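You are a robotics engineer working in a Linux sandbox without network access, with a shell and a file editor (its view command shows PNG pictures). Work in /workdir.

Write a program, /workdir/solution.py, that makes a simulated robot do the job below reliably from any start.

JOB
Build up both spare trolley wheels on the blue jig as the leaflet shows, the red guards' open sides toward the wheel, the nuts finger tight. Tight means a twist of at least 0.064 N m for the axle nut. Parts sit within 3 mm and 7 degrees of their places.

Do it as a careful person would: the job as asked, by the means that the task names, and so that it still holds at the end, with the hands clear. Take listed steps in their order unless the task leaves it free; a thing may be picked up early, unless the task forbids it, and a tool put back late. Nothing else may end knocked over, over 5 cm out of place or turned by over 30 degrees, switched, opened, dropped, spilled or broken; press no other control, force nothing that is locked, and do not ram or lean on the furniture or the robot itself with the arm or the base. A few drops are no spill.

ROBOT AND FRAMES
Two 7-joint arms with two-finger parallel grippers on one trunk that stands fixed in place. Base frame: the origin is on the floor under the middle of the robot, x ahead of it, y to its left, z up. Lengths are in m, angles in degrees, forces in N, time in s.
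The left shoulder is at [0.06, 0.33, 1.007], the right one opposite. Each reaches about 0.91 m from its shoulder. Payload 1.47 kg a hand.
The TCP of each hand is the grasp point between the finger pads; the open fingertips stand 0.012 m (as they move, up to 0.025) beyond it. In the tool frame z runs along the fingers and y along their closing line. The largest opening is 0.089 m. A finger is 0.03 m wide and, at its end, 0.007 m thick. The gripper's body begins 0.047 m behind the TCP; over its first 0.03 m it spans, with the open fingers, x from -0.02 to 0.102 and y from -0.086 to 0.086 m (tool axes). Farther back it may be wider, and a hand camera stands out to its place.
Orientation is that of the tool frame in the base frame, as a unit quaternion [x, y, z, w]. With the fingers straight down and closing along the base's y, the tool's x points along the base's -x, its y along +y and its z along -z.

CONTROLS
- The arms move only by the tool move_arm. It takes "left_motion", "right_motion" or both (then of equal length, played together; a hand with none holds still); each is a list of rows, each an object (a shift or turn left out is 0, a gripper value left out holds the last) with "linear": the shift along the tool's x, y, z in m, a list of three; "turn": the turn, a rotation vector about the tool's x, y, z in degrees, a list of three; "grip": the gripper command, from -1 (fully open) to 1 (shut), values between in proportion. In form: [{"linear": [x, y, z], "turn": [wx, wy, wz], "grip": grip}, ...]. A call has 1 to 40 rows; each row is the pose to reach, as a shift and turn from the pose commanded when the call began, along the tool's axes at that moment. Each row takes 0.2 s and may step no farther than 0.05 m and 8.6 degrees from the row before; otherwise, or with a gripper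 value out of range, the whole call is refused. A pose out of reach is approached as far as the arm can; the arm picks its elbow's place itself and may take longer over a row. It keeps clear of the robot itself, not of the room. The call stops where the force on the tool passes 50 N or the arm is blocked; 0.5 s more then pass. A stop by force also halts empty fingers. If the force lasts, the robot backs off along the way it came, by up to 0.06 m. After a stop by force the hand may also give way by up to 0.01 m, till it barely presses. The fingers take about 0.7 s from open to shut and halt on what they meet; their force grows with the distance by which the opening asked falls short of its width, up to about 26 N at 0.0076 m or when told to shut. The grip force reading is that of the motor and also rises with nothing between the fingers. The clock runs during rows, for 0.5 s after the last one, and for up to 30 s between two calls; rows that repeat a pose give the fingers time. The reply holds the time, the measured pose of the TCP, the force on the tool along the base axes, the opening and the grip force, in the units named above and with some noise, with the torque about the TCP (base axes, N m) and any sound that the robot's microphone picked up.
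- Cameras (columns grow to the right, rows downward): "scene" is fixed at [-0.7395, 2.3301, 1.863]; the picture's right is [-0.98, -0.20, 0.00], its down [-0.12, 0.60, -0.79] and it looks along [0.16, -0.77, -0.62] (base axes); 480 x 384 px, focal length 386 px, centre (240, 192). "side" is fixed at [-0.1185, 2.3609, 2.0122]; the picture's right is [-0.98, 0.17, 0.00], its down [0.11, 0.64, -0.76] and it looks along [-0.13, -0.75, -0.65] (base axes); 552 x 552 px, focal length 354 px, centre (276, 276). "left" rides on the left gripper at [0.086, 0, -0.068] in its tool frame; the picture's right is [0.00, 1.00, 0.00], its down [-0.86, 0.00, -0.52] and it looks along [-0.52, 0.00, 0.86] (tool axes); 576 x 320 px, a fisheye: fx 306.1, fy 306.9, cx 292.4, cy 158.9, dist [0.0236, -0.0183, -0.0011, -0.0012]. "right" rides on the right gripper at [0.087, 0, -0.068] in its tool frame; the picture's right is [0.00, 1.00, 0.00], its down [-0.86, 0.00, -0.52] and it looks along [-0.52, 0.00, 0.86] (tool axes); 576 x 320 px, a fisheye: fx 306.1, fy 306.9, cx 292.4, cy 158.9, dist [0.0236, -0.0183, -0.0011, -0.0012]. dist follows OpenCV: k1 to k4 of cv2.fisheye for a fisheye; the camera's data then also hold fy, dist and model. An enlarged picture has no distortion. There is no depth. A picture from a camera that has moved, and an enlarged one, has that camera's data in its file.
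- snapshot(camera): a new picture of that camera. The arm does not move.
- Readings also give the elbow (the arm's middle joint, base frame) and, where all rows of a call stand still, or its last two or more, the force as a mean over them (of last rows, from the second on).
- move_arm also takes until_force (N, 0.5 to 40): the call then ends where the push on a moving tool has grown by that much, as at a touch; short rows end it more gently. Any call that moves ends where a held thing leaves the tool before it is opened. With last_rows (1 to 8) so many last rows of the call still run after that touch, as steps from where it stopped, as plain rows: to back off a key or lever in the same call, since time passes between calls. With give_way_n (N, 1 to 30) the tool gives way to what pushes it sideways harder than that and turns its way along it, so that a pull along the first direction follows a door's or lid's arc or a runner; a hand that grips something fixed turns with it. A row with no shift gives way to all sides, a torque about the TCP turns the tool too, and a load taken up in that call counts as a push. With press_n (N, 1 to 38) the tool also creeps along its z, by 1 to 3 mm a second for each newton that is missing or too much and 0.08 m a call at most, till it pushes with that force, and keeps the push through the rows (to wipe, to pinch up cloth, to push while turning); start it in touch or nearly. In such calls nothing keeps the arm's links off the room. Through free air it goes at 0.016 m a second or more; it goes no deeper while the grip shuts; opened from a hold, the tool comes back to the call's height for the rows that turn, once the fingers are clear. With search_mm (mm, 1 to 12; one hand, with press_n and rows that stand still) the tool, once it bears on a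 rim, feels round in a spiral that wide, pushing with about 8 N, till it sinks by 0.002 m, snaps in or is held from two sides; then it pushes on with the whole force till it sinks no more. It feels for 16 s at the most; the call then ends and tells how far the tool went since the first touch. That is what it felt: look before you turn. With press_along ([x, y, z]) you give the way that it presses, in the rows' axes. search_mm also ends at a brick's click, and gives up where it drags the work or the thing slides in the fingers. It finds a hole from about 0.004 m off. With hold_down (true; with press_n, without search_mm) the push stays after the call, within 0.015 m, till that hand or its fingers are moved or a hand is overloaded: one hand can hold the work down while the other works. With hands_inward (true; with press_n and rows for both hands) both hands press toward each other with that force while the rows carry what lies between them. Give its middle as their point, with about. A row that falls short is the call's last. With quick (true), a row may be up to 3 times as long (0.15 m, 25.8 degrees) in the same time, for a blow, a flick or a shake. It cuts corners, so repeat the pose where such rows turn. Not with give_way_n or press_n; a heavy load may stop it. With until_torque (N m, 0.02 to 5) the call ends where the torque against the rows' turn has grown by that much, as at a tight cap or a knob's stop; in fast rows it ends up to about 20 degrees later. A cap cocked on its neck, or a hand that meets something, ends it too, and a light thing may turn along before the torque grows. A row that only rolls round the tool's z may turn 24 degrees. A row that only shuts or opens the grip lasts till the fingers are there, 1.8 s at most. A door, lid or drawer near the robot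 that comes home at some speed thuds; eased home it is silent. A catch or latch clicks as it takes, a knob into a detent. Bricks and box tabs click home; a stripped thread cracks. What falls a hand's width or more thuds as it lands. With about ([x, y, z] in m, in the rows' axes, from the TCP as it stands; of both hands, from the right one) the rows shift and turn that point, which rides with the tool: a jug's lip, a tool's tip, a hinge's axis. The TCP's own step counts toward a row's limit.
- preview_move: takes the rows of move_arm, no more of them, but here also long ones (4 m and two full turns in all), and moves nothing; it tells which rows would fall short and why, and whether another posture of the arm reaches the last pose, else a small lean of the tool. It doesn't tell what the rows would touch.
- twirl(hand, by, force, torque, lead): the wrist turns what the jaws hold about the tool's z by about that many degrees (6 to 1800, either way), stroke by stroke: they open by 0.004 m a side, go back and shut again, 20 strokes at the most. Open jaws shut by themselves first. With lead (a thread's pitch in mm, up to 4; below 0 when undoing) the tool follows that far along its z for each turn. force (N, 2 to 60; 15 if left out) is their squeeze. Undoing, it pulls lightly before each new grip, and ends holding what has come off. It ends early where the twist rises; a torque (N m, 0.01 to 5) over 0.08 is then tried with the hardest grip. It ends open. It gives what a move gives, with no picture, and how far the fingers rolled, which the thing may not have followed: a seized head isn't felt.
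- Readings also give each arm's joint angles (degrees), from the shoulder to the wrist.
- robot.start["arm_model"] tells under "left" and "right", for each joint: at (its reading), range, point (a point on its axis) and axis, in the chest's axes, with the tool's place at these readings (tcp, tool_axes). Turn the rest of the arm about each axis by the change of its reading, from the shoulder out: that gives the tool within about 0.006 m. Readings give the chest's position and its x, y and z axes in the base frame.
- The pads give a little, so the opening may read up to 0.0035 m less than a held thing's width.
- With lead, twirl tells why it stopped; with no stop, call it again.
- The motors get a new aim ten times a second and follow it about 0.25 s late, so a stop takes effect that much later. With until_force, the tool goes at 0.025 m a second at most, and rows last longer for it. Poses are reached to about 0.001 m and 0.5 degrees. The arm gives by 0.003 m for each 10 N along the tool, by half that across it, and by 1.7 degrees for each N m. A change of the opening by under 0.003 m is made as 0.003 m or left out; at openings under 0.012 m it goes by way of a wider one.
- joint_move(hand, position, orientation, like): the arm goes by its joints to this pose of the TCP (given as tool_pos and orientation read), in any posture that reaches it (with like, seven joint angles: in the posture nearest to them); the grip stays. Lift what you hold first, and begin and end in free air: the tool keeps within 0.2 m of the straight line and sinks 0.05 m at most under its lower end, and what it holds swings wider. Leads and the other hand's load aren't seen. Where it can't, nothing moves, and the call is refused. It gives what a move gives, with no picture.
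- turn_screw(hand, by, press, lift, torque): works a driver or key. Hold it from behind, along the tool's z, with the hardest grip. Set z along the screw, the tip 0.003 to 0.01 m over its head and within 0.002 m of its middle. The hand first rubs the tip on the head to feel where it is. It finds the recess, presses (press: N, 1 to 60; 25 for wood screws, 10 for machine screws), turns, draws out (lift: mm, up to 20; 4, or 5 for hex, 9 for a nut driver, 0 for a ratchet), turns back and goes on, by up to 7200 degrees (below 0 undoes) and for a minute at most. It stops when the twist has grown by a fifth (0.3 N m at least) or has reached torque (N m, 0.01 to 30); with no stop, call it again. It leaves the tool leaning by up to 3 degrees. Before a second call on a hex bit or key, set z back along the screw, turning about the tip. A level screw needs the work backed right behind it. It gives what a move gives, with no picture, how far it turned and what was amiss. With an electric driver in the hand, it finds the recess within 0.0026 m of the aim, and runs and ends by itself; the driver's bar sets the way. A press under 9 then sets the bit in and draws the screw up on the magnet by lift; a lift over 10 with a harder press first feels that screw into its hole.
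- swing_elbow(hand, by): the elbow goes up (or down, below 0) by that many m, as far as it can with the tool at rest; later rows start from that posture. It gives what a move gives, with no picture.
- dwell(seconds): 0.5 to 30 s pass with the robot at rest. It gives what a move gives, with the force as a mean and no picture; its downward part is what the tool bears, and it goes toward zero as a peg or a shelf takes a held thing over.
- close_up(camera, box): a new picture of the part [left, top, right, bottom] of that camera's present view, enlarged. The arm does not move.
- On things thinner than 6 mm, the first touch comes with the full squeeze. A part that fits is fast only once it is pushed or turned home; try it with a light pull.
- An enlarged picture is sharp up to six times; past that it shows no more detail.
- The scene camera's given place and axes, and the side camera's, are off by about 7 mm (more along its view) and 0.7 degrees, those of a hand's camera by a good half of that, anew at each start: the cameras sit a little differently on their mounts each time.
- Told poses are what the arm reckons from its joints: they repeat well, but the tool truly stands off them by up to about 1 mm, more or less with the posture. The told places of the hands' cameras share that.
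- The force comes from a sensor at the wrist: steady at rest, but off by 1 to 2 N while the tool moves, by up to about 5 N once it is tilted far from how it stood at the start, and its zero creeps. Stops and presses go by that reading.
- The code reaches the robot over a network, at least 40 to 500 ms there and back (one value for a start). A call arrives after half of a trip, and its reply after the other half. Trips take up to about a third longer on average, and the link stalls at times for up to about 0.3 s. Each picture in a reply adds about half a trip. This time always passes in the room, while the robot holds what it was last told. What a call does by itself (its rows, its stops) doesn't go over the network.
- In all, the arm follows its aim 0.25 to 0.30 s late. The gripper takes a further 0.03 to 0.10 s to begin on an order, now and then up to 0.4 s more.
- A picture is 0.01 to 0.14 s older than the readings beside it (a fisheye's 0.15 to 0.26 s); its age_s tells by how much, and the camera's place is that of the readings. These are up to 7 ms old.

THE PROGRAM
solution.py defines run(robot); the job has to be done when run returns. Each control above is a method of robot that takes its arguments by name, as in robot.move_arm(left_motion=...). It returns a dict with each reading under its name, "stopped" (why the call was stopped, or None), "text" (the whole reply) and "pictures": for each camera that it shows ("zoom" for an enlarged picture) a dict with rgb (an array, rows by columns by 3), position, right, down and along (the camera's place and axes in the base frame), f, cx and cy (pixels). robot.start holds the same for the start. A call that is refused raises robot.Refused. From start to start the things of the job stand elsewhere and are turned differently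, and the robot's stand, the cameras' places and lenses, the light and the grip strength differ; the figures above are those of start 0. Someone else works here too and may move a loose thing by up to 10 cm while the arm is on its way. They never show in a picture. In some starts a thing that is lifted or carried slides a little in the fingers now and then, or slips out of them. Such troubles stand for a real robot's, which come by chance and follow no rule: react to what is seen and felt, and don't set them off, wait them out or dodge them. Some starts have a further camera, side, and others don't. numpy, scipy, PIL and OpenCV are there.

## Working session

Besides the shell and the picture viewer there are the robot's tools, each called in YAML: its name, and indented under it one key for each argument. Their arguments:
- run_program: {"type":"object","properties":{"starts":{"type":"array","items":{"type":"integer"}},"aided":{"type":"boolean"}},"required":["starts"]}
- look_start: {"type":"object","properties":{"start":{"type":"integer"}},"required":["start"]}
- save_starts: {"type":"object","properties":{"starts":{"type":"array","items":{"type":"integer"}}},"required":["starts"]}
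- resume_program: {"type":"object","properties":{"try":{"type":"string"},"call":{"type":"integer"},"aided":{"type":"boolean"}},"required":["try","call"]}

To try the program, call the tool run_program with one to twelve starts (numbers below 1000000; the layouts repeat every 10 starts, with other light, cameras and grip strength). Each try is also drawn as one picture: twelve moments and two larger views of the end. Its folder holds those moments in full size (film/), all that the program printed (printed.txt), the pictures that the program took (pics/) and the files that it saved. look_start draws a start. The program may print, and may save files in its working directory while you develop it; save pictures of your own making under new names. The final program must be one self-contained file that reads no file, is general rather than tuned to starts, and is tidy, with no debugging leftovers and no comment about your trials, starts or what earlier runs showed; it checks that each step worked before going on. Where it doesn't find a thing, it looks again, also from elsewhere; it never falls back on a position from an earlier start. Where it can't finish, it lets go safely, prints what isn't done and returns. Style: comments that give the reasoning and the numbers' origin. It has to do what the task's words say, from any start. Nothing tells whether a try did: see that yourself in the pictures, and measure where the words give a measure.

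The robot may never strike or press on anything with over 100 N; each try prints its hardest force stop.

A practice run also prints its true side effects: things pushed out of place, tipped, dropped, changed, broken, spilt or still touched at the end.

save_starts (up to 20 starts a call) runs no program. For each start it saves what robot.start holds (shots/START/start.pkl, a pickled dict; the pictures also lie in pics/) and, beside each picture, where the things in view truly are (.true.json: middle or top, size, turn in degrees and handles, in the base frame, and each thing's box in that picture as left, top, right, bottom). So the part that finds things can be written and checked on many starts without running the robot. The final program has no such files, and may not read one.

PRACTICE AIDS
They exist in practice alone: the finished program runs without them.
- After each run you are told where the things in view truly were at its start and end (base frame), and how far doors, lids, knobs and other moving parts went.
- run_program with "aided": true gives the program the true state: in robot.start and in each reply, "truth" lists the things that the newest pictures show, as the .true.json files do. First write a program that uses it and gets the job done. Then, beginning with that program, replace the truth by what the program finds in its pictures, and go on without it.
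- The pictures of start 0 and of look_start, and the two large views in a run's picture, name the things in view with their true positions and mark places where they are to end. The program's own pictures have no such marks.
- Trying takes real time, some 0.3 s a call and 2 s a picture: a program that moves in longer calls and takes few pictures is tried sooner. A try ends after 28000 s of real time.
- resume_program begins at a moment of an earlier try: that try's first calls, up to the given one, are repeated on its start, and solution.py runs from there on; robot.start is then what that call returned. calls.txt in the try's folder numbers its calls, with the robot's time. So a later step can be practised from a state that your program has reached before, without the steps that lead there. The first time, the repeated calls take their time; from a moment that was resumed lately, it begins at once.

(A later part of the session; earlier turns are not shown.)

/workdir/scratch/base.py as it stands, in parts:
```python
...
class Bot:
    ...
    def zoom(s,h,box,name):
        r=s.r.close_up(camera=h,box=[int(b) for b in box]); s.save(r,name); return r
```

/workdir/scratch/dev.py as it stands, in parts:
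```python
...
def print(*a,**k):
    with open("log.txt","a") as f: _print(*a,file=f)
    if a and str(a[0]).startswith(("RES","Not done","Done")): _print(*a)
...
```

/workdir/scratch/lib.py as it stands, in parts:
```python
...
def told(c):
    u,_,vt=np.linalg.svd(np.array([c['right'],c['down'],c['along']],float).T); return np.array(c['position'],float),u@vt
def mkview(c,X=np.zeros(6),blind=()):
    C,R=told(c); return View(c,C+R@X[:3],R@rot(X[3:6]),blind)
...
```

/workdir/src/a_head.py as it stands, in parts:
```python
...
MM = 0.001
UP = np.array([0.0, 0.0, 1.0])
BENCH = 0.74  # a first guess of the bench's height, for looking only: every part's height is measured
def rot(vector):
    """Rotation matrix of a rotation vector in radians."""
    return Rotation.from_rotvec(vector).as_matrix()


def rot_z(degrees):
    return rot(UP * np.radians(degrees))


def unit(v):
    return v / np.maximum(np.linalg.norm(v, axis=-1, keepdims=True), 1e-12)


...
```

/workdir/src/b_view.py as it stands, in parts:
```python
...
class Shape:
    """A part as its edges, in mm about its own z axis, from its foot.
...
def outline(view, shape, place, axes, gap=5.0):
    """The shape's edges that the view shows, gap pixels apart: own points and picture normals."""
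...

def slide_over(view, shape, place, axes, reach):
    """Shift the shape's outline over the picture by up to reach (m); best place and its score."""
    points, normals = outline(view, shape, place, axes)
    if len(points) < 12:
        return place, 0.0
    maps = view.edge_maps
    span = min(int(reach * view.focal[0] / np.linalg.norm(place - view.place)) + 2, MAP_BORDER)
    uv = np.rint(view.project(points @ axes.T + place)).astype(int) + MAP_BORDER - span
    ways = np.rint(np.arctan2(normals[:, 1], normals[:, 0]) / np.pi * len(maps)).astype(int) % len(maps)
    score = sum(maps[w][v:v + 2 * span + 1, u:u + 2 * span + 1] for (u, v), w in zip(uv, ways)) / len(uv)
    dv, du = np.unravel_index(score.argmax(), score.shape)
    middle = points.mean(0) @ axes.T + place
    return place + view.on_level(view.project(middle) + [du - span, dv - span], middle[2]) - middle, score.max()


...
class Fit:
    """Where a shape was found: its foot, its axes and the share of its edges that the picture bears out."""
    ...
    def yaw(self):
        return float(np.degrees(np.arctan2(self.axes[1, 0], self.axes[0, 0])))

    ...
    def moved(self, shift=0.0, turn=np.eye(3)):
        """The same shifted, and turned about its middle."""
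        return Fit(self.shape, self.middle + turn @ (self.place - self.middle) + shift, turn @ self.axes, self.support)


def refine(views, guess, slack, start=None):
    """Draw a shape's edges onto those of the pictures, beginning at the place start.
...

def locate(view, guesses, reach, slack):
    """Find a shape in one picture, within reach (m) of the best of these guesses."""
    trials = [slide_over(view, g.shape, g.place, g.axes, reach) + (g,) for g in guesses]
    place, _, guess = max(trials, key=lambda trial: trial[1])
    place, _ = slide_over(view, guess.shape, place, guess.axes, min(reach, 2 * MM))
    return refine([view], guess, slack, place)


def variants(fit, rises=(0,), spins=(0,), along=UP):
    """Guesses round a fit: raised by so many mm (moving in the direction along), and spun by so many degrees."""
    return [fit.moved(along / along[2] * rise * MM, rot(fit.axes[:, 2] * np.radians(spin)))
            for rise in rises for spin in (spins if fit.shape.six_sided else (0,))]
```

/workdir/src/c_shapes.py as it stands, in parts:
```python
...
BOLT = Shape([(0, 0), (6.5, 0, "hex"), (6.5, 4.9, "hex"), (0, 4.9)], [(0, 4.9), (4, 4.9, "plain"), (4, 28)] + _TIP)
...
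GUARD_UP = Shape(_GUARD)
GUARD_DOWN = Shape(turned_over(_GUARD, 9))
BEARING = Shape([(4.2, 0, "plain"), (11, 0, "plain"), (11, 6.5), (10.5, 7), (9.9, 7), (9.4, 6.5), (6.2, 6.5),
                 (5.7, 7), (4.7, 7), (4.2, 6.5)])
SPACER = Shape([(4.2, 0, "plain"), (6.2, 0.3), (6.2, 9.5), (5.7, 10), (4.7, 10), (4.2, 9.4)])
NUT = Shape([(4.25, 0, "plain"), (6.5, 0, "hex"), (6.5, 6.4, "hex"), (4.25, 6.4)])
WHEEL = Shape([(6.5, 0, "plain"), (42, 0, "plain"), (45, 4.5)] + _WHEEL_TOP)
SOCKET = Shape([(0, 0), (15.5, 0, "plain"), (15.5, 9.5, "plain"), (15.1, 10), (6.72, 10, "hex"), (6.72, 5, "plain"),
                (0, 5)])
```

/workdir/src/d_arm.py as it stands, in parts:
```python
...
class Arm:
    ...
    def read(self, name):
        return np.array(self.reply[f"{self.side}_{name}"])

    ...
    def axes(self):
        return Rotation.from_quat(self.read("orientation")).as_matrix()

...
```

View /workdir/scratch/a.png

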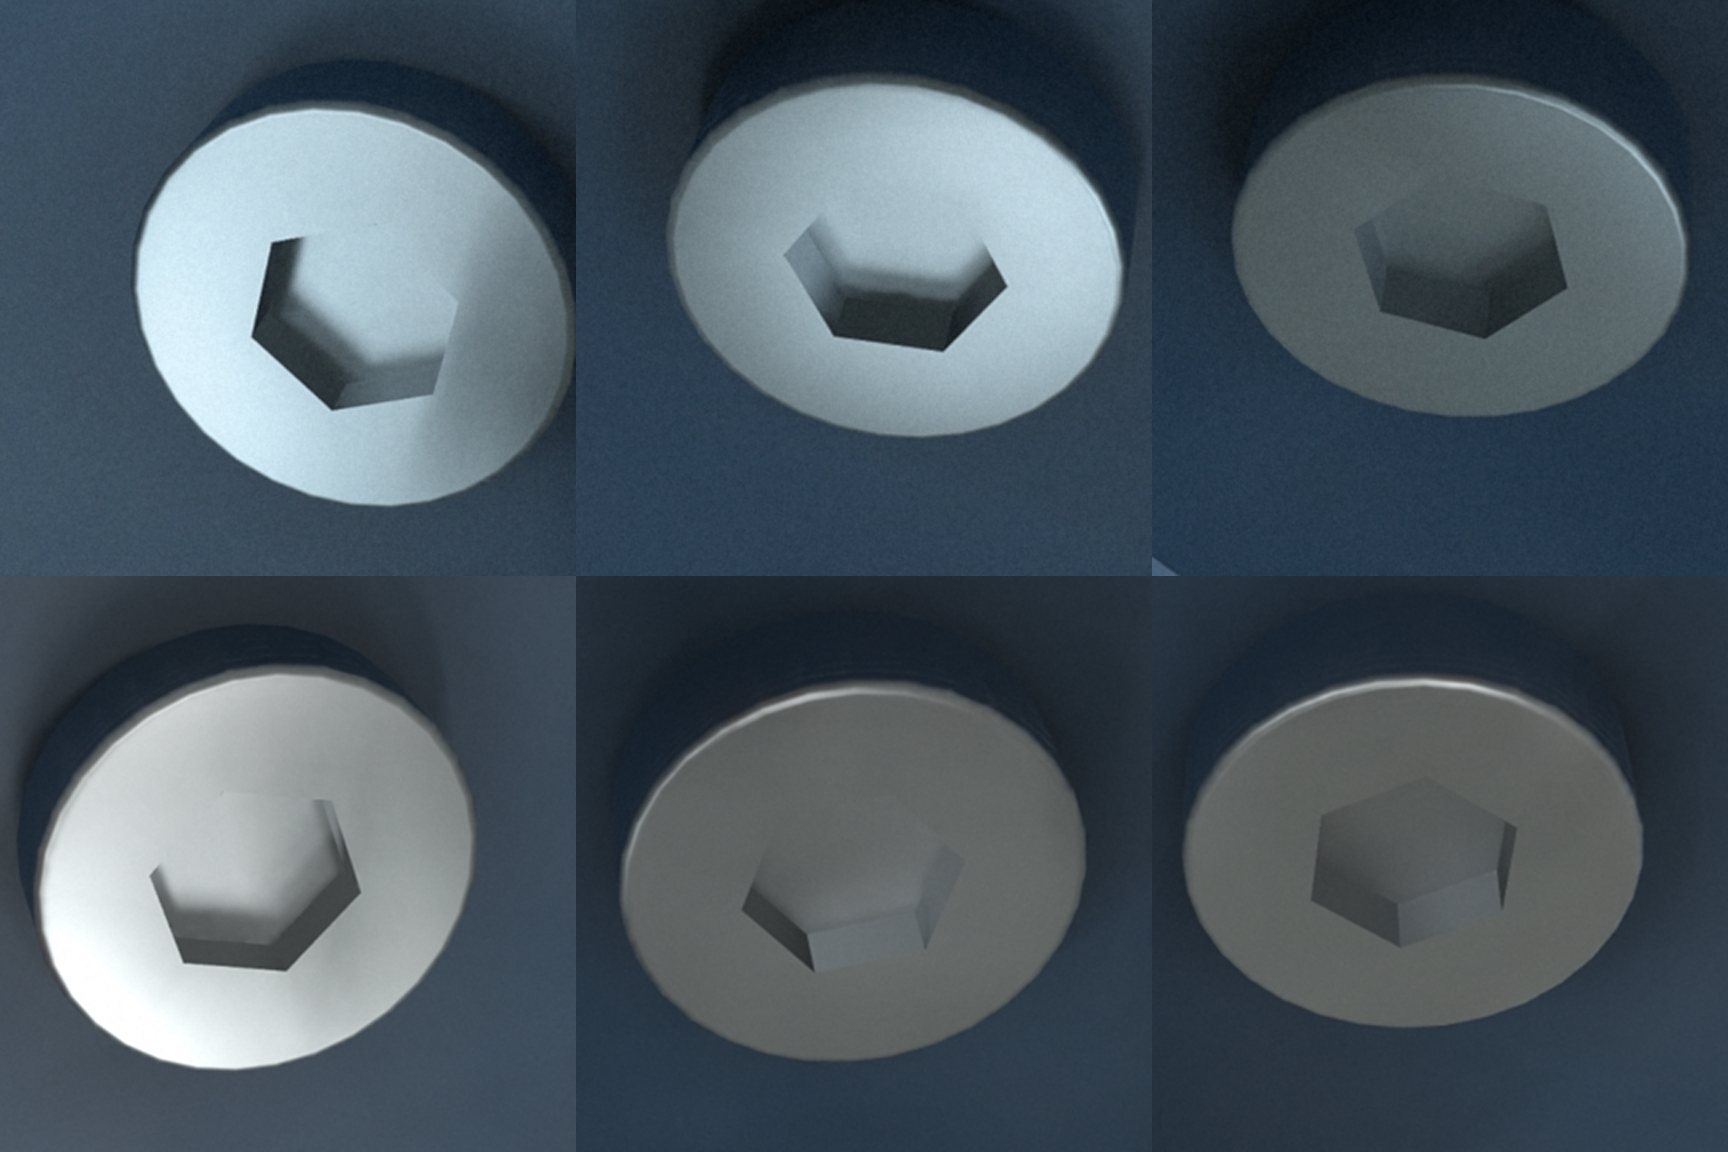

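```bash
cd /workdir/scratch && cat >> lib.py <<'EOF'
import json,re
def loadpic(f):
    d=json.load(open(f[:-4]+'.json')); d['rgb']=cv2.imread(f)[:,:,::-1].copy(); return d
def zooms(run): return sorted(glob.glob(_d+f'/../runs/{run}/pics/*zoom.png'))
EOF
cat > t13.py <<'EOF'
from lib import *
sets=[]
for s in (12,14,19,26,35):
    fs=zooms(f'015_start{s}')[3:17]
    L=[l for l in open(f'../runs/015_start{s}/log.txt') if 'fit cal' in l or l.startswith('calib')]
    X=np.zeros(6); items=[]
    for l in L:
        nums=[float(x) for x in re.findall(r'-?\d+\.?\d*',l)]
        if 'fit cal' in l:
            if len(items)==7: X=np.zeros(6)
            c=loadpic(fs[len(items)]); items.append((c,mkview(c,X),np.array(nums[:3])*MM))
        else: X=np.array(nums[:6])*MM
    sets+= [items[:7],items[7:]]
def solve(sights,free=True):
    def misses(x):
        gaps=[(c+a@(x[:3]+rot(x[3:6])@q*(1+x[9]))-x[6:9],a@unit(q)) for c,a,q in sights]
        return np.concatenate([(g-0.8*r*(r@g))/0.00015 for g,r in gaps]+[x[:3]/0.005,x[3:6]/0.007,[(x[8]-0.765)/1e-4,x[9]/(0.05 if free else 1e-5)]])
    x=least_squares(misses,np.r_[np.zeros(6),0.68,-0.1,0.765,0],x_scale=MM).x
    return x,misses(x)[:-8]*0.15
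def trial(rt,ro,ch,hx,verbose=False):
    S=Shape([(0,0),(ro,0,'plain'),(ro,10-ch),(rt,10),(hx,10,'hex'),(hx,5,'plain'),(0,5)])
    out=[]
    for items in sets:
        sights=[];sup=[];yaw=[]
        for c,v,p in items:
            g=Fit(S,p,rot_z(30)); ray=unit(g.top-v.place); d=np.linalg.norm(g.top-v.place)*-ray[2]*1000
            f=max((locate(v,[h],0.002,(0.02,0.02,0)) for h in variants(g,np.arange(-0.04,0.041,0.01)*d,along=ray)),key=lambda f:f.support)
            sights.append((*told(c),v.axes.T@(f.top-v.place))); sup.append(f.support); yaw.append(f.yaw)
        x,m=solve(sights); out.append((np.mean(sup),min(sup),x[9]*100,np.sqrt(np.mean(m**2))))
        if verbose: print((x*1000).round(2),m.round(2),np.round(sup,2),np.round(yaw,1))
    out=np.array(out); print(rt,ro,ch,hx,'sup %.3f min %.2f scale%% %.2f+-%.2f rms %.3f'%(out[:,0].mean(),out[:,1].min(),out[:,2].mean(),out[:,2].std(),out[:,3].mean()))
if __name__=='__main__':
    for a in eval(sys.argv[1]): trial(*a)
EOF
time python3 t13.py "[(15.1,15.5,.5,6.72),(15.3,15.8,.5,6.72),(15.45,15.95,.5,6.72),(15.0,15.5,.5,6.72),(15.3,15.9,.6,6.72)]"
```

```text
bash:  2889 Killed                     python3 t13.py "[(15.1,15.5,.5,6.72),(15.3,15.8,.5,6.72),(15.45,15.95,.5,6.72),(15.0,15.5,.5,6.72),(15.3,15.9,.6,6.72)]"

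real	1m8.012s
user	0m17.196s
sys	0m24.520s
```

```bash
cd /workdir/scratch && free -m | head -2 && python3 - <<'EOF'
s=open('t13.py').read()
i=s.index('def trial')
s=s[:i]+'''def trials(A,verbose):
    SS=[Shape([(0,0),(ro,0,'plain'),(ro,10-ch),(rt,10),(hx,10,'hex'),(hx,5,'plain'),(0,5)]) for rt,ro,ch,hx in A]
    outs=[[] for _ in A]
    for items in sets:
        R=[[] for _ in A]
        for c,v,p in items:
            for S,r in zip(SS,R):
                g=Fit(S,p,rot_z(30)); ray=unit(g.top-v.place); d=np.linalg.norm(g.top-v.place)*-ray[2]*1000
                f=max((locate(v,[h],0.002,(0.02,0.02,0)) for h in variants(g,np.arange(-0.045,0.046,0.015)*d,along=ray)),key=lambda f:f.support)
                r.append(((*told(c),v.axes.T@(f.top-v.place)),f.support,f.yaw))
            del v.edge_maps,v.slopes
        for r,out in zip(R,outs):
            sights,sup,yaw=zip(*r)
            x,m=solve(sights); out.append((np.mean(sup),min(sup),x[9]*100,np.sqrt(np.mean(m**2))))
            if verbose: print((x*1000).round(2),m.round(2),np.round(sup,2),np.round(yaw,1))
    for a,out in zip(A,outs):
        out=np.array(out); print(a,'sup %.3f min %.2f scale%% %.2f+-%.2f rms %.3f'%(out[:,0].mean(),out[:,1].min(),out[:,2].mean(),out[:,2].std(),out[:,3].mean()))
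if __name__=='__main__': trials(eval(sys.argv[1]),len(sys.argv)>2)
'''
open('t13.py','w').write(s)
EOF
time python3 t13.py "[(15.1,15.5,.5,6.72),(15.3,15.8,.5,6.72),(15.45,15.95,.5,6.72),(15.0,15.5,.5,6.72),(15.3,15.9,.6,6.72)]"
```

```text
               total        used        free      shared  buff/cache   available
Mem:            3984         234        3853          13          41        3750
(15.1, 15.5, 0.5, 6.72) sup 0.578 min 0.48 scale% 1.24+-0.32 rms 0.170
(15.3, 15.8, 0.5, 6.72) sup 0.608 min 0.51 scale% 0.11+-0.61 rms 0.132
(15.45, 15.95, 0.5, 6.72) sup 0.612 min 0.50 scale% -0.37+-0.46 rms 0.112
(15.0, 15.5, 0.5, 6.72) sup 0.569 min 0.46 scale% 1.39+-0.41 rms 0.169
(15.3, 15.9, 0.6, 6.72) sup 0.596 min 0.50 scale% -0.24+-0.93 rms 0.142
real	1m0.345s
user	0m58.836s
sys	0m1.393s
```

```bash
cd /workdir/scratch && time python3 t13.py "[(15.4,15.9,.5,6.72),(15.5,16,.5,6.72),(15.45,15.95,.5,6.8),(15.55,15.95,.4,6.75),(15.4,15.9,.5,6.8),(15.5,15.9,.5,6.75)]"; python3 t13.py "[(15.45,15.95,.5,6.75)]" v
```

```text
(15.4, 15.9, 0.5, 6.72) sup 0.612 min 0.52 scale% -0.29+-0.65 rms 0.115
(15.5, 16, 0.5, 6.72) sup 0.610 min 0.51 scale% -0.60+-0.35 rms 0.114
(15.45, 15.95, 0.5, 6.8) sup 0.608 min 0.50 scale% -0.87+-0.64 rms 0.122
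(15.55, 15.95, 0.4, 6.75) sup 0.586 min 0.49 scale% -1.45+-0.53 rms 0.175
(15.4, 15.9, 0.5, 6.8) sup 0.605 min 0.49 scale% -0.72+-0.43 rms 0.135
(15.5, 15.9, 0.5, 6.75) sup 0.609 min 0.51 scale% -0.91+-0.48 rms 0.147
[ -0.43   6.4    4.98  -3.86  -5.87  -7.46 684.67 -99.99 765.    -9.05] [ 0.03 -0.04 -0.18 -0.11 -0.06  0.13  0.09 -0.02 -0.12  0.11  0.03  0.08  0.    0.17  0.15 -0.16 -0.11 -0.08  0.06 -0.06  0.09] [0.66 0.62 0.58 0.74 0.6  0.65 0.6 ] [29.3 29.7 29.  29.8 30.1 29.8 30.4]
[  3.86   2.24   1.86  -0.74   2.81   6.28 685.18  30.5  765.    -1.32] [ 0.    0.08 -0.06  0.13  0.2  -0.01 -0.17 -0.03  0.11  0.02 -0.17 -0.04  0.16  0.04  0.12  0.02 -0.14  0.06 -0.07  0.03 -0.14] [0.65 0.6  0.63 0.61 0.53 0.56 0.6 ] [30.1 29.9 30.4 30.  30.1 29.7 29.8]
[   0.33    0.21    6.78   -3.55    3.01    2.22  684.95 -199.94  765.     -8.02] [ 0.07  0.03 -0.31 -0.17  0.13  0.07 -0.17 -0.11 -0.1   0.09 -0.12 -0.04  0.17 -0.04 -0.02 -0.04 -0.1   0.05 -0.17 -0.03  0.37] [0.6  0.62 0.55 0.67 0.66 0.65 0.55] [29.7 30.1 29.6 29.9 30.1 30.  30.2]
[ -1.18  -4.31  -7.57  -5.65  -7.51  11.82 684.6  -70.14 765.    -1.8 ] [ 0.05 -0.04  0.    0.01  0.24 -0.05 -0.08 -0.13  0.04 -0.06 -0.12 -0.02  0.06  0.07 -0.06 -0.01  0.06 -0.04  0.03 -0.07  0.09] [0.65 0.71 0.71 0.66 0.61 0.62 0.68] [30.5 30.5 30.9 29.  29.7 29.5 29.5]
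[   4.52    2.53   -9.2    -4.36   -1.6    -1.28  684.19 -200.29  765.    -13.96] [-0.06 -0.04 -0.05 -0.02 -0.1   0.17  0.1  -0.08 -0.06 -0.03 -0.05  0.06  0.12  0.25  0.08  0.1   0.03 -0.   -0.18 -0.01 -0.16] [0.66 0.63 0.58 0.65 0.61 0.61 0.59] [29.8 30.2 29.4 30.7 29.8 29.9 30.2]
[  2.82  -0.42  -2.35   1.26  -5.88  -4.76 684.4  -70.36 765.    -6.06] [-0.03 -0.06  0.1   0.01 -0.03 -0.04  0.02 -0.01  0.14 -0.08  0.06  0.04  0.09  0.05 -0.3  -0.07  0.01  0.03  0.06 -0.08  0.01] [0.53 0.52 0.67 0.56 0.55 0.58 0.62] [29.9 29.7 30.1 30.  28.2 30.  30. ]
[   1.04   -4.22    3.91    0.49   -0.13    5.3   684.42 -100.46  765.    -16.45] [ 0.03 -0.05 -0.74 -0.17  0.06  0.29  0.05  0.18 -0.03  0.32 -0.21  0.2  -0.11  0.04  0.23 -0.03 -0.1   0.06 -0.06 -0.15  0.23] [0.58 0.61 0.53 0.69 0.66 0.6  0.51] [30.4 30.2 29.6 30.2 29.8 29.7 30. ]
[  3.79   2.65   7.23   0.9    2.44 -11.9  685.09  30.87 765.    -2.16] [-0.01 -0.01  0.04 -0.13 -0.12 -0.04  0.09 -0.04 -0.02  0.08  0.06  0.02 -0.07  0.19  0.14  0.08 -0.08 -0.06  0.05 -0.04 -0.07] [0.54 0.64 0.68 0.64 0.59 0.56 0.65] [28.7 29.2 29.2 29.7 29.9 29.7 29.9]
[   0.99    2.65   -0.92    2.73   -0.83    5.23  684.83 -200.11  765.    -20.01] [ 0.02 -0.04 -0.61 -0.19  0.12  0.29 -0.05  0.14  0.    0.17 -0.09  0.14  0.19 -0.4   0.02 -0.13  0.09  0.25  0.05 -0.05  0.13] [0.56 0.55 0.53 0.64 0.63 0.56 0.54] [30.3 30.4 28.1 30.  29.9 30.  29.7]
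[  3.35   3.63  -0.04   3.     4.22  -7.43 684.01 -70.48 765.     2.54] [ 0.08  0.07 -0.16  0.01 -0.12 -0.09  0.07  0.08  0.1  -0.07 -0.11 -0.25  0.01  0.21  0.14 -0.17 -0.12  0.22  0.11  0.19  0.05] [0.6  0.56 0.74 0.62 0.61 0.58 0.66] [29.4 29.  29.8 30.  29.9 29.8 30.1]
(15.45, 15.95, 0.5, 6.75) sup 0.612 min 0.51 scale% -0.76+-0.69 rms 0.127
real	1m26.545s
user	1m13.481s
sys	0m1.358s
```

```bash
cd /workdir && python3 - <<'EOF'
s=open('src/c_shapes.py').read()
i=s.index('SOCKET =')
s=s[:i]+'''SOCKET = Shape([(0, 0), (15.93, 0, "plain"), (15.93, 9.5), (15.43, 10), (6.7, 10, "hex"), (6.7, 5, "plain"), (0, 5)])
'''
open('src/c_shapes.py','w').write(s)
s=open('src/b_view.py').read()
i=s.index('def locate'); j=s.index('def variants')
s=s[:i]+'''def locate(view, guesses, reach, slack):
    """Find a shape in one picture within reach (m) of one of these guesses; the three likeliest are refined."""
    trials = sorted((slide_over(view, g, g.place, reach) + (g,) for g in guesses), key=lambda trial: -trial[1])
    fits = [refine([view], guess, slack, slide_over(view, guess, place, min(reach, 2 * MM))[0])
            for place, score, guess in trials[:3] if score > 0.2]
    return max(fits, key=lambda fit: fit.support, default=Fit(guesses[0].shape, guesses[0].place, guesses[0].axes))


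'''+s[j:]
s=s.replace('''def slide_over(view, shape, place, axes, reach):
    """Shift the shape's outline over the picture by up to reach (m); best place and its score."""
    points, normals = outline(view, shape, place, axes)
''','''def slide_over(view, guess, place, reach):
    """Shift the outline of the guess, put at place, by up to reach (m); the best place and its score."""
    axes = guess.axes
    points, normals = outline(view, guess.shape, place, axes)
''')
open('src/b_view.py','w').write(s)
EOF
cd scratch && cat > t14.py <<'EOF'
from lib import *
import time
SH=dict(whl=WHEEL,gup=GUARD_UP,gdn=GUARD_DOWN,sock=SOCKET,bear=BEARING,bolt=BOLT,spac=SPACER,nut=NUT)
def tname(t):
    n=t['name']
    return {'axle bolt':'bolt','ball bearing':'bear','brass spacer':'spac','axle nut':'nut','spare wheel':'whl'}.get(n) or ('gup' if t['tilt']<90 else 'gdn')
rec=[]
for s in sys.argv[1:]:
    log,T=pickle.load(open(f'../runs/015_start{s}/log.pkl','rb')); t0=time.time()
    for n,e in enumerate(log):
        for tile,pic in zip(e['tiles'],e['pics']):
            v=mkview(pic,e['X'],e['blind'])
            for d in itertools.product((-0.04,0,0.04),(-0.04,0,0.04),(0,)):
                cell=tile+d; ray=unit(cell-v.place)
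                for m,shape in SH.items():
                    g=Fit(shape,cell-UP*shape.height/2,np.eye(3)); g=g.moved(ray/ray[2]*(BENCH-g.place[2]))
                    G=variants(g,(0,9,18) if shape.radius>0.02 else (9,),range(0,60,15),ray)
                    sc=max(slide_over(v,h,h.place,0.024)[1] for h in G)
                    f=locate(v,G,0.024,(0.03,0.008,0)) if sc>0.2 else g
                    near=min(T,key=lambda t:np.linalg.norm(np.cross(unit(np.array(t['centre'])-v.place),f.middle-v.place)))
                    dd=np.linalg.norm(np.cross(unit(np.array(near['centre'])-v.place),f.middle-v.place))
                    rec.append((s,n,m,f.middle,sc,f.support,tname(near),dd,tuple(near['centre']),cell))
    print(s,time.time()-t0)
    for t in T:
        r=[x for x in rec if x[0]==s and x[8]==tuple(t['centre']) and x[2]==x[6] and x[7]<0.004]
        b=max(r,key=lambda x:x[5]) if r else None
        print('  ',tname(t),t['centre'],len(r),b and ('sc %.2f sup %.2f'%b[4:6],((b[3]-t['centre'])*1000).round()))
pickle.dump(rec,open('t14_%s.pkl'%sys.argv[1],'wb'))
EOF
(python3 t14.py 12 14 > o1.txt &  python3 t14.py 19 35 > o2.txt; wait); cat o1.txt o2.txt | cut -c1-100; python3 - <<'EOF'
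import pickle,numpy as np
rec=pickle.load(open('t14_12.pkl','rb'))+pickle.load(open('t14_19.pkl','rb'))
for m in 'whl gup gdn sock bear bolt spac nut'.split():
    r=sorted([x for x in rec if x[2]==m and not(x[2]==x[6] and x[7]<0.004)],key=lambda x:-x[5])
    if m=='spac': r=[x for x in r if not(x[6]=='bear' and x[7]<0.004)]
    if m=='sock': r=[x for x in r if abs(x[3][0]-0.685)>0.005]
    print(m,'frac>0.2 %.2f >0.3 %.2f'%(np.mean([x[4]>0.2 for x in r]),np.mean([x[4]>0.3 for x in r])),[('%.2f/%.2f'%x[4:6],x[6] if x[7]<0.03 else (x[3][:2]*1000).round().astype(int).tolist()) for x in r[:7]])
EOF
```

```text
12 62.35650587081909
   bolt [0.572, -0.383, 0.761] 2 ('sc 0.49 sup 0.67', array([-0.,  0.,  0.]))
   gup [0.615, 0.279, 0.762] 4 ('sc 0.50 sup 0.85', array([ 0.,  1., -2.]))
   gdn [0.69, 0.237, 0.756] 4 ('sc 0.54 sup 0.78', array([ 0.,  1., -2.]))
   bear [0.648, -0.203, 0.761] 4 ('sc 0.40 sup 0.66', array([-0., -1., -5.]))
   bear [0.641, -0.259, 0.761] 1 ('sc 0.84 sup 0.53', array([ -0.,   2., -13.]))
   spac [0.705, -0.21, 0.763] 1 ('sc 0.64 sup 0.62', array([ 1.,  0., -5.]))
   whl [0.831, -0.054, 0.752] 1 ('sc 0.78 sup 0.75', array([ 1.,  1., -3.]))
   bolt [0.699, -0.436, 0.761] 2 ('sc 0.40 sup 0.57', array([-1.,  1., -0.]))
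   gup [0.573, 0.204, 0.762] 4 ('sc 0.54 sup 0.78', array([ 0.,  1., -3.]))
   gdn [0.649, 0.162, 0.756] 4 ('sc 0.71 sup 0.80', array([-0.,  1., -2.]))
   bear [0.635, -0.314, 0.761] 2 ('sc 0.84 sup 0.51', array([ -1.,  -0., -13.]))
   bear [0.628, -0.37, 0.761] 1 ('sc 0.81 sup 0.60', array([-0., -1., -7.]))
   spac [0.699, -0.266, 0.763] 1 ('sc 0.70 sup 0.70', array([-0.,  1., -5.]))
   whl [0.915, 0.18, 0.752] 1 ('sc 0.71 sup 0.67', array([ 1.,  1., -2.]))
   nut [0.692, -0.321, 0.761] 4 ('sc 0.38 sup 0.68', array([-0.,  0., -1.]))
   nut [0.686, -0.377, 0.761] 2 ('sc 0.69 sup 0.71', array([-1.,  1., -1.]))
14 66.13868594169617
   bolt [0.769, -0.276, 0.761] 4 ('sc 0.52 sup 0.75', array([ 2., -1.,  3.]))
   gup [0.604, 0.176, 0.762] 2 ('sc 0.75 sup 0.86', array([-2.,  1., -2.]))
   gdn [0.687, 0.155, 0.756] 4 ('sc 0.78 sup 0.89', array([-1.,  1., -2.]))
   bear [0.54, -0.324, 0.761] 4 ('sc 0.80 sup 0.59', array([ 1., -0., -3.]))
   bear [0.54, -0.38, 0.761] 2 ('sc 0.72 sup 0.59', array([ 1., -0., -1.]))
   spac [0.598, -0.324, 0.763] 2 ('sc 0.74 sup 0.63', array([ 0., -0., -8.]))
   whl [0.82, -0.086, 0.752] 4 ('sc 0.48 sup 0.75', array([ 1., -1., -1.]))
   bolt [0.82, -0.535, 0.761] 1 ('sc 0.50 sup 0.52', array([1., 1., 0.]))
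   gup [0.583, 0.092, 0.762] 1 ('sc 0.72 sup 0.83', array([ 1.,  1., -2.]))
   gdn [0.666, 0.072, 0.756] 1 ('sc 0.74 sup 0.82', array([ 1., -0., -1.]))
   bear [0.54, -0.436, 0.761] 2 ('sc 0.72 sup 0.60', array([ 1., -0., -2.]))
   bear [0.54, -0.492, 0.761] 1 ('sc 0.82 sup 0.67', array([ 1., -0., -1.]))
   spac [0.598, -0.38, 0.763] 1 ('sc 0.64 sup 0.56', array([ 1., -0., -1.]))
   whl [0.868, 0.131, 0.752] 1 ('sc 0.79 sup 0.72', array([-1.,  2., -3.]))
   nut [0.598, -0.436, 0.761] 2 ('sc 0.59 sup 0.71', array([1., 0., 0.]))
   nut [0.598, -0.492, 0.761] 1 ('sc 0.66 sup 0.75', array([ 1.,  0., -1.]))
19 65.62225794792175
   bolt [0.593, -0.227, 0.761] 1 ('sc 0.60 sup 0.65', array([0., 1., 1.]))
   gup [0.585, 0.176, 0.762] 1 ('sc 0.67 sup 0.73', array([-1.,  0., -3.]))
   gdn [0.668, 0.2, 0.756] 2 ('sc 0.69 sup 0.73', array([-1.,  0., -2.]))
   bear [0.612, -0.353, 0.761] 4 ('sc 0.86 sup 0.59', array([ 0., -1., -5.]))
   bear [0.613, -0.409, 0.761] 2 ('sc 0.77 sup 0.59', array([-0., -1., -4.]))
   spac [0.67, -0.353, 0.763] 1 ('sc 0.81 sup 0.76', array([ 1.,  0., -2.]))
   whl [0.849, -0.001, 0.752] 4 ('sc 0.61 sup 0.74', array([ 0., -0., -2.]))
   bolt [0.703, -0.515, 0.771] 1 ('sc 0.49 sup 0.56', array([ 0., -1., -1.]))
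   gup [0.609, 0.094, 0.762] 2 ('sc 0.67 sup 0.85', array([ 0., -0., -3.]))
   gdn [0.692, 0.118, 0.756] 4 ('sc 0.73 sup 0.75', array([-0., -0., -2.]))
   bear [0.613, -0.465, 0.761] 2 ('sc 0.72 sup 0.60', array([ 1., -1., -3.]))
   bear [0.614, -0.521, 0.761] 3 ('sc 0.76 sup 0.69', array([ 0., -1., -2.]))
   spac [0.671, -0.409, 0.763] 1 ('sc 0.55 sup 0.54', array([ 0., -0., -1.]))
   whl [0.896, 0.143, 0.752] 2 ('sc 0.49 sup 0.66', array([-0., -0., -2.]))
   nut [0.671, -0.465, 0.761] 1 ('sc 0.56 sup 0.65', array([1., 1., 1.]))
   nut [0.672, -0.521, 0.761] 2 ('sc 0.65 sup 0.72', array([0., 1., 0.]))
35 63.47929668426514
   bolt [0.558, -0.333, 0.761] 1 ('sc 0.48 sup 0.61', array([1., 1., 2.]))
   gup [0.582, 0.177, 0.762] 2 ('sc 0.73 sup 0.85', array([-1., -1., -2.]))
   gdn [0.667, 0.167, 0.756] 2 ('sc 0.81 sup 0.89', array([-1., -1., -1.]))
   bear [0.633, -0.321, 0.761] 2 ('sc 0.84 sup 0.53', array([ -0.,   1., -11.]))
   bear [0.636, -0.376, 0.761] 1 ('sc 0.72 sup 0.53', array([ 0., -2., -9.]))
   spac [0.69, -0.317, 0.763] 4 ('sc 0.64 sup 0.62', array([ 2.,  0., -7.]))
   whl [0.545, -0.077, 0.752] 2 ('sc 0.57 sup 0.68', array([ 1.,  0., -2.]))
   bolt [0.552, -0.462, 0.761] 1 ('sc 0.50 sup 0.51', array([0., 2., 2.]))
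   gup [0.571, 0.092, 0.762] 2 ('sc 0.61 sup 0.75', array([ 2.,  1., -1.]))
   gdn [0.657, 0.081, 0.756] 2 ('sc 0.71 sup 0.75', array([1., 1., 0.]))
   bear [0.64, -0.432, 0.761] 2 ('sc 0.70 sup 0.55', array([-1., -1., -4.]))
   bear [0.643, -0.488, 0.761] 1 ('sc 0.76 sup 0.61', array([-0., -0., -2.]))
   spac [0.694, -0.373, 0.763] 1 ('sc 0.61 sup 0.53', array([ 0.,  0., -1.]))
   whl [0.815, -0.032, 0.752] 4 ('sc 0.43 sup 0.74', array([ 2.,  1., -1.]))
   nut [0.697, -0.429, 0.761] 1 ('sc 0.58 sup 0.61', array([0., 1., 1.]))
   nut [0.701, -0.485, 0.761] 2 ('sc 0.61 sup 0.68', array([-0.,  1., -1.]))
whl frac>0.2 0.08 >0.3 0.00 [('0.41/0.18', 'whl'), ('0.24/0.16', [930, -279]), ('0.32/0.16', [937, -269]), ('0.21/0.15', 'bear'), ('0.21/0.15', 'bear'), ('0.25/0.15', [923, -359]), ('0.29/0.15', [937, -425])]
gup frac>0.2 0.19 >0.3 0.06 [('0.41/0.39', 'gdn'), ('0.53/0.38', 'gdn'), ('0.44/0.37', 'gdn'), ('0.41/0.36', 'gdn'), ('0.45/0.36', 'gdn'), ('0.41/0.36', 'gdn'), ('0.40/0.36', 'gdn')]
gdn frac>0.2 0.23 >0.3 0.07 [('0.68/0.51', 'gup'), ('0.40/0.51', 'gup'), ('0.70/0.51', 'gup'), ('0.42/0.51', 'gup'), ('0.69/0.49', 'gup'), ('0.71/0.48', 'gup'), ('0.60/0.45', 'gup')]
sock frac>0.2 0.36 >0.3 0.10 [('0.38/0.44', 'whl'), ('0.54/0.44', 'whl'), ('0.66/0.44', 'whl'), ('0.56/0.43', 'whl'), ('0.46/0.43', 'whl'), ('0.64/0.43', 'whl'), ('0.60/0.41', [942, -275])]
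bear frac>0.2 0.32 >0.3 0.08 [('0.61/0.34', 'whl'), ('0.56/0.33', 'whl'), ('0.57/0.32', 'whl'), ('0.56/0.31', 'whl'), ('0.48/0.30', 'whl'), ('0.57/0.30', 'whl'), ('0.43/0.29', 'whl')]
bolt frac>0.2 0.47 >0.3 0.20 [('0.64/0.65', 'bear'), ('0.27/0.48', 'gup'), ('0.67/0.47', 'bear'), ('0.28/0.46', 'bear'), ('0.46/0.46', [902, -319]), ('0.47/0.46', 'gup'), ('0.67/0.46', 'gup')]
spac frac>0.2 0.46 >0.3 0.16 [('0.54/0.39', 'whl'), ('0.36/0.39', 'gup'), ('0.54/0.38', 'whl'), ('0.55/0.37', 'whl'), ('0.35/0.36', 'whl'), ('0.50/0.36', 'whl'), ('0.41/0.36', 'gup')]
nut frac>0.2 0.54 >0.3 0.21 [('0.61/0.55', 'bear'), ('0.61/0.52', 'bear'), ('0.61/0.51', 'bear'), ('0.63/0.50', 'bolt'), ('0.56/0.50', 'bear'), ('0.68/0.50', 'bolt'), ('0.63/0.50', 'bolt')]
```

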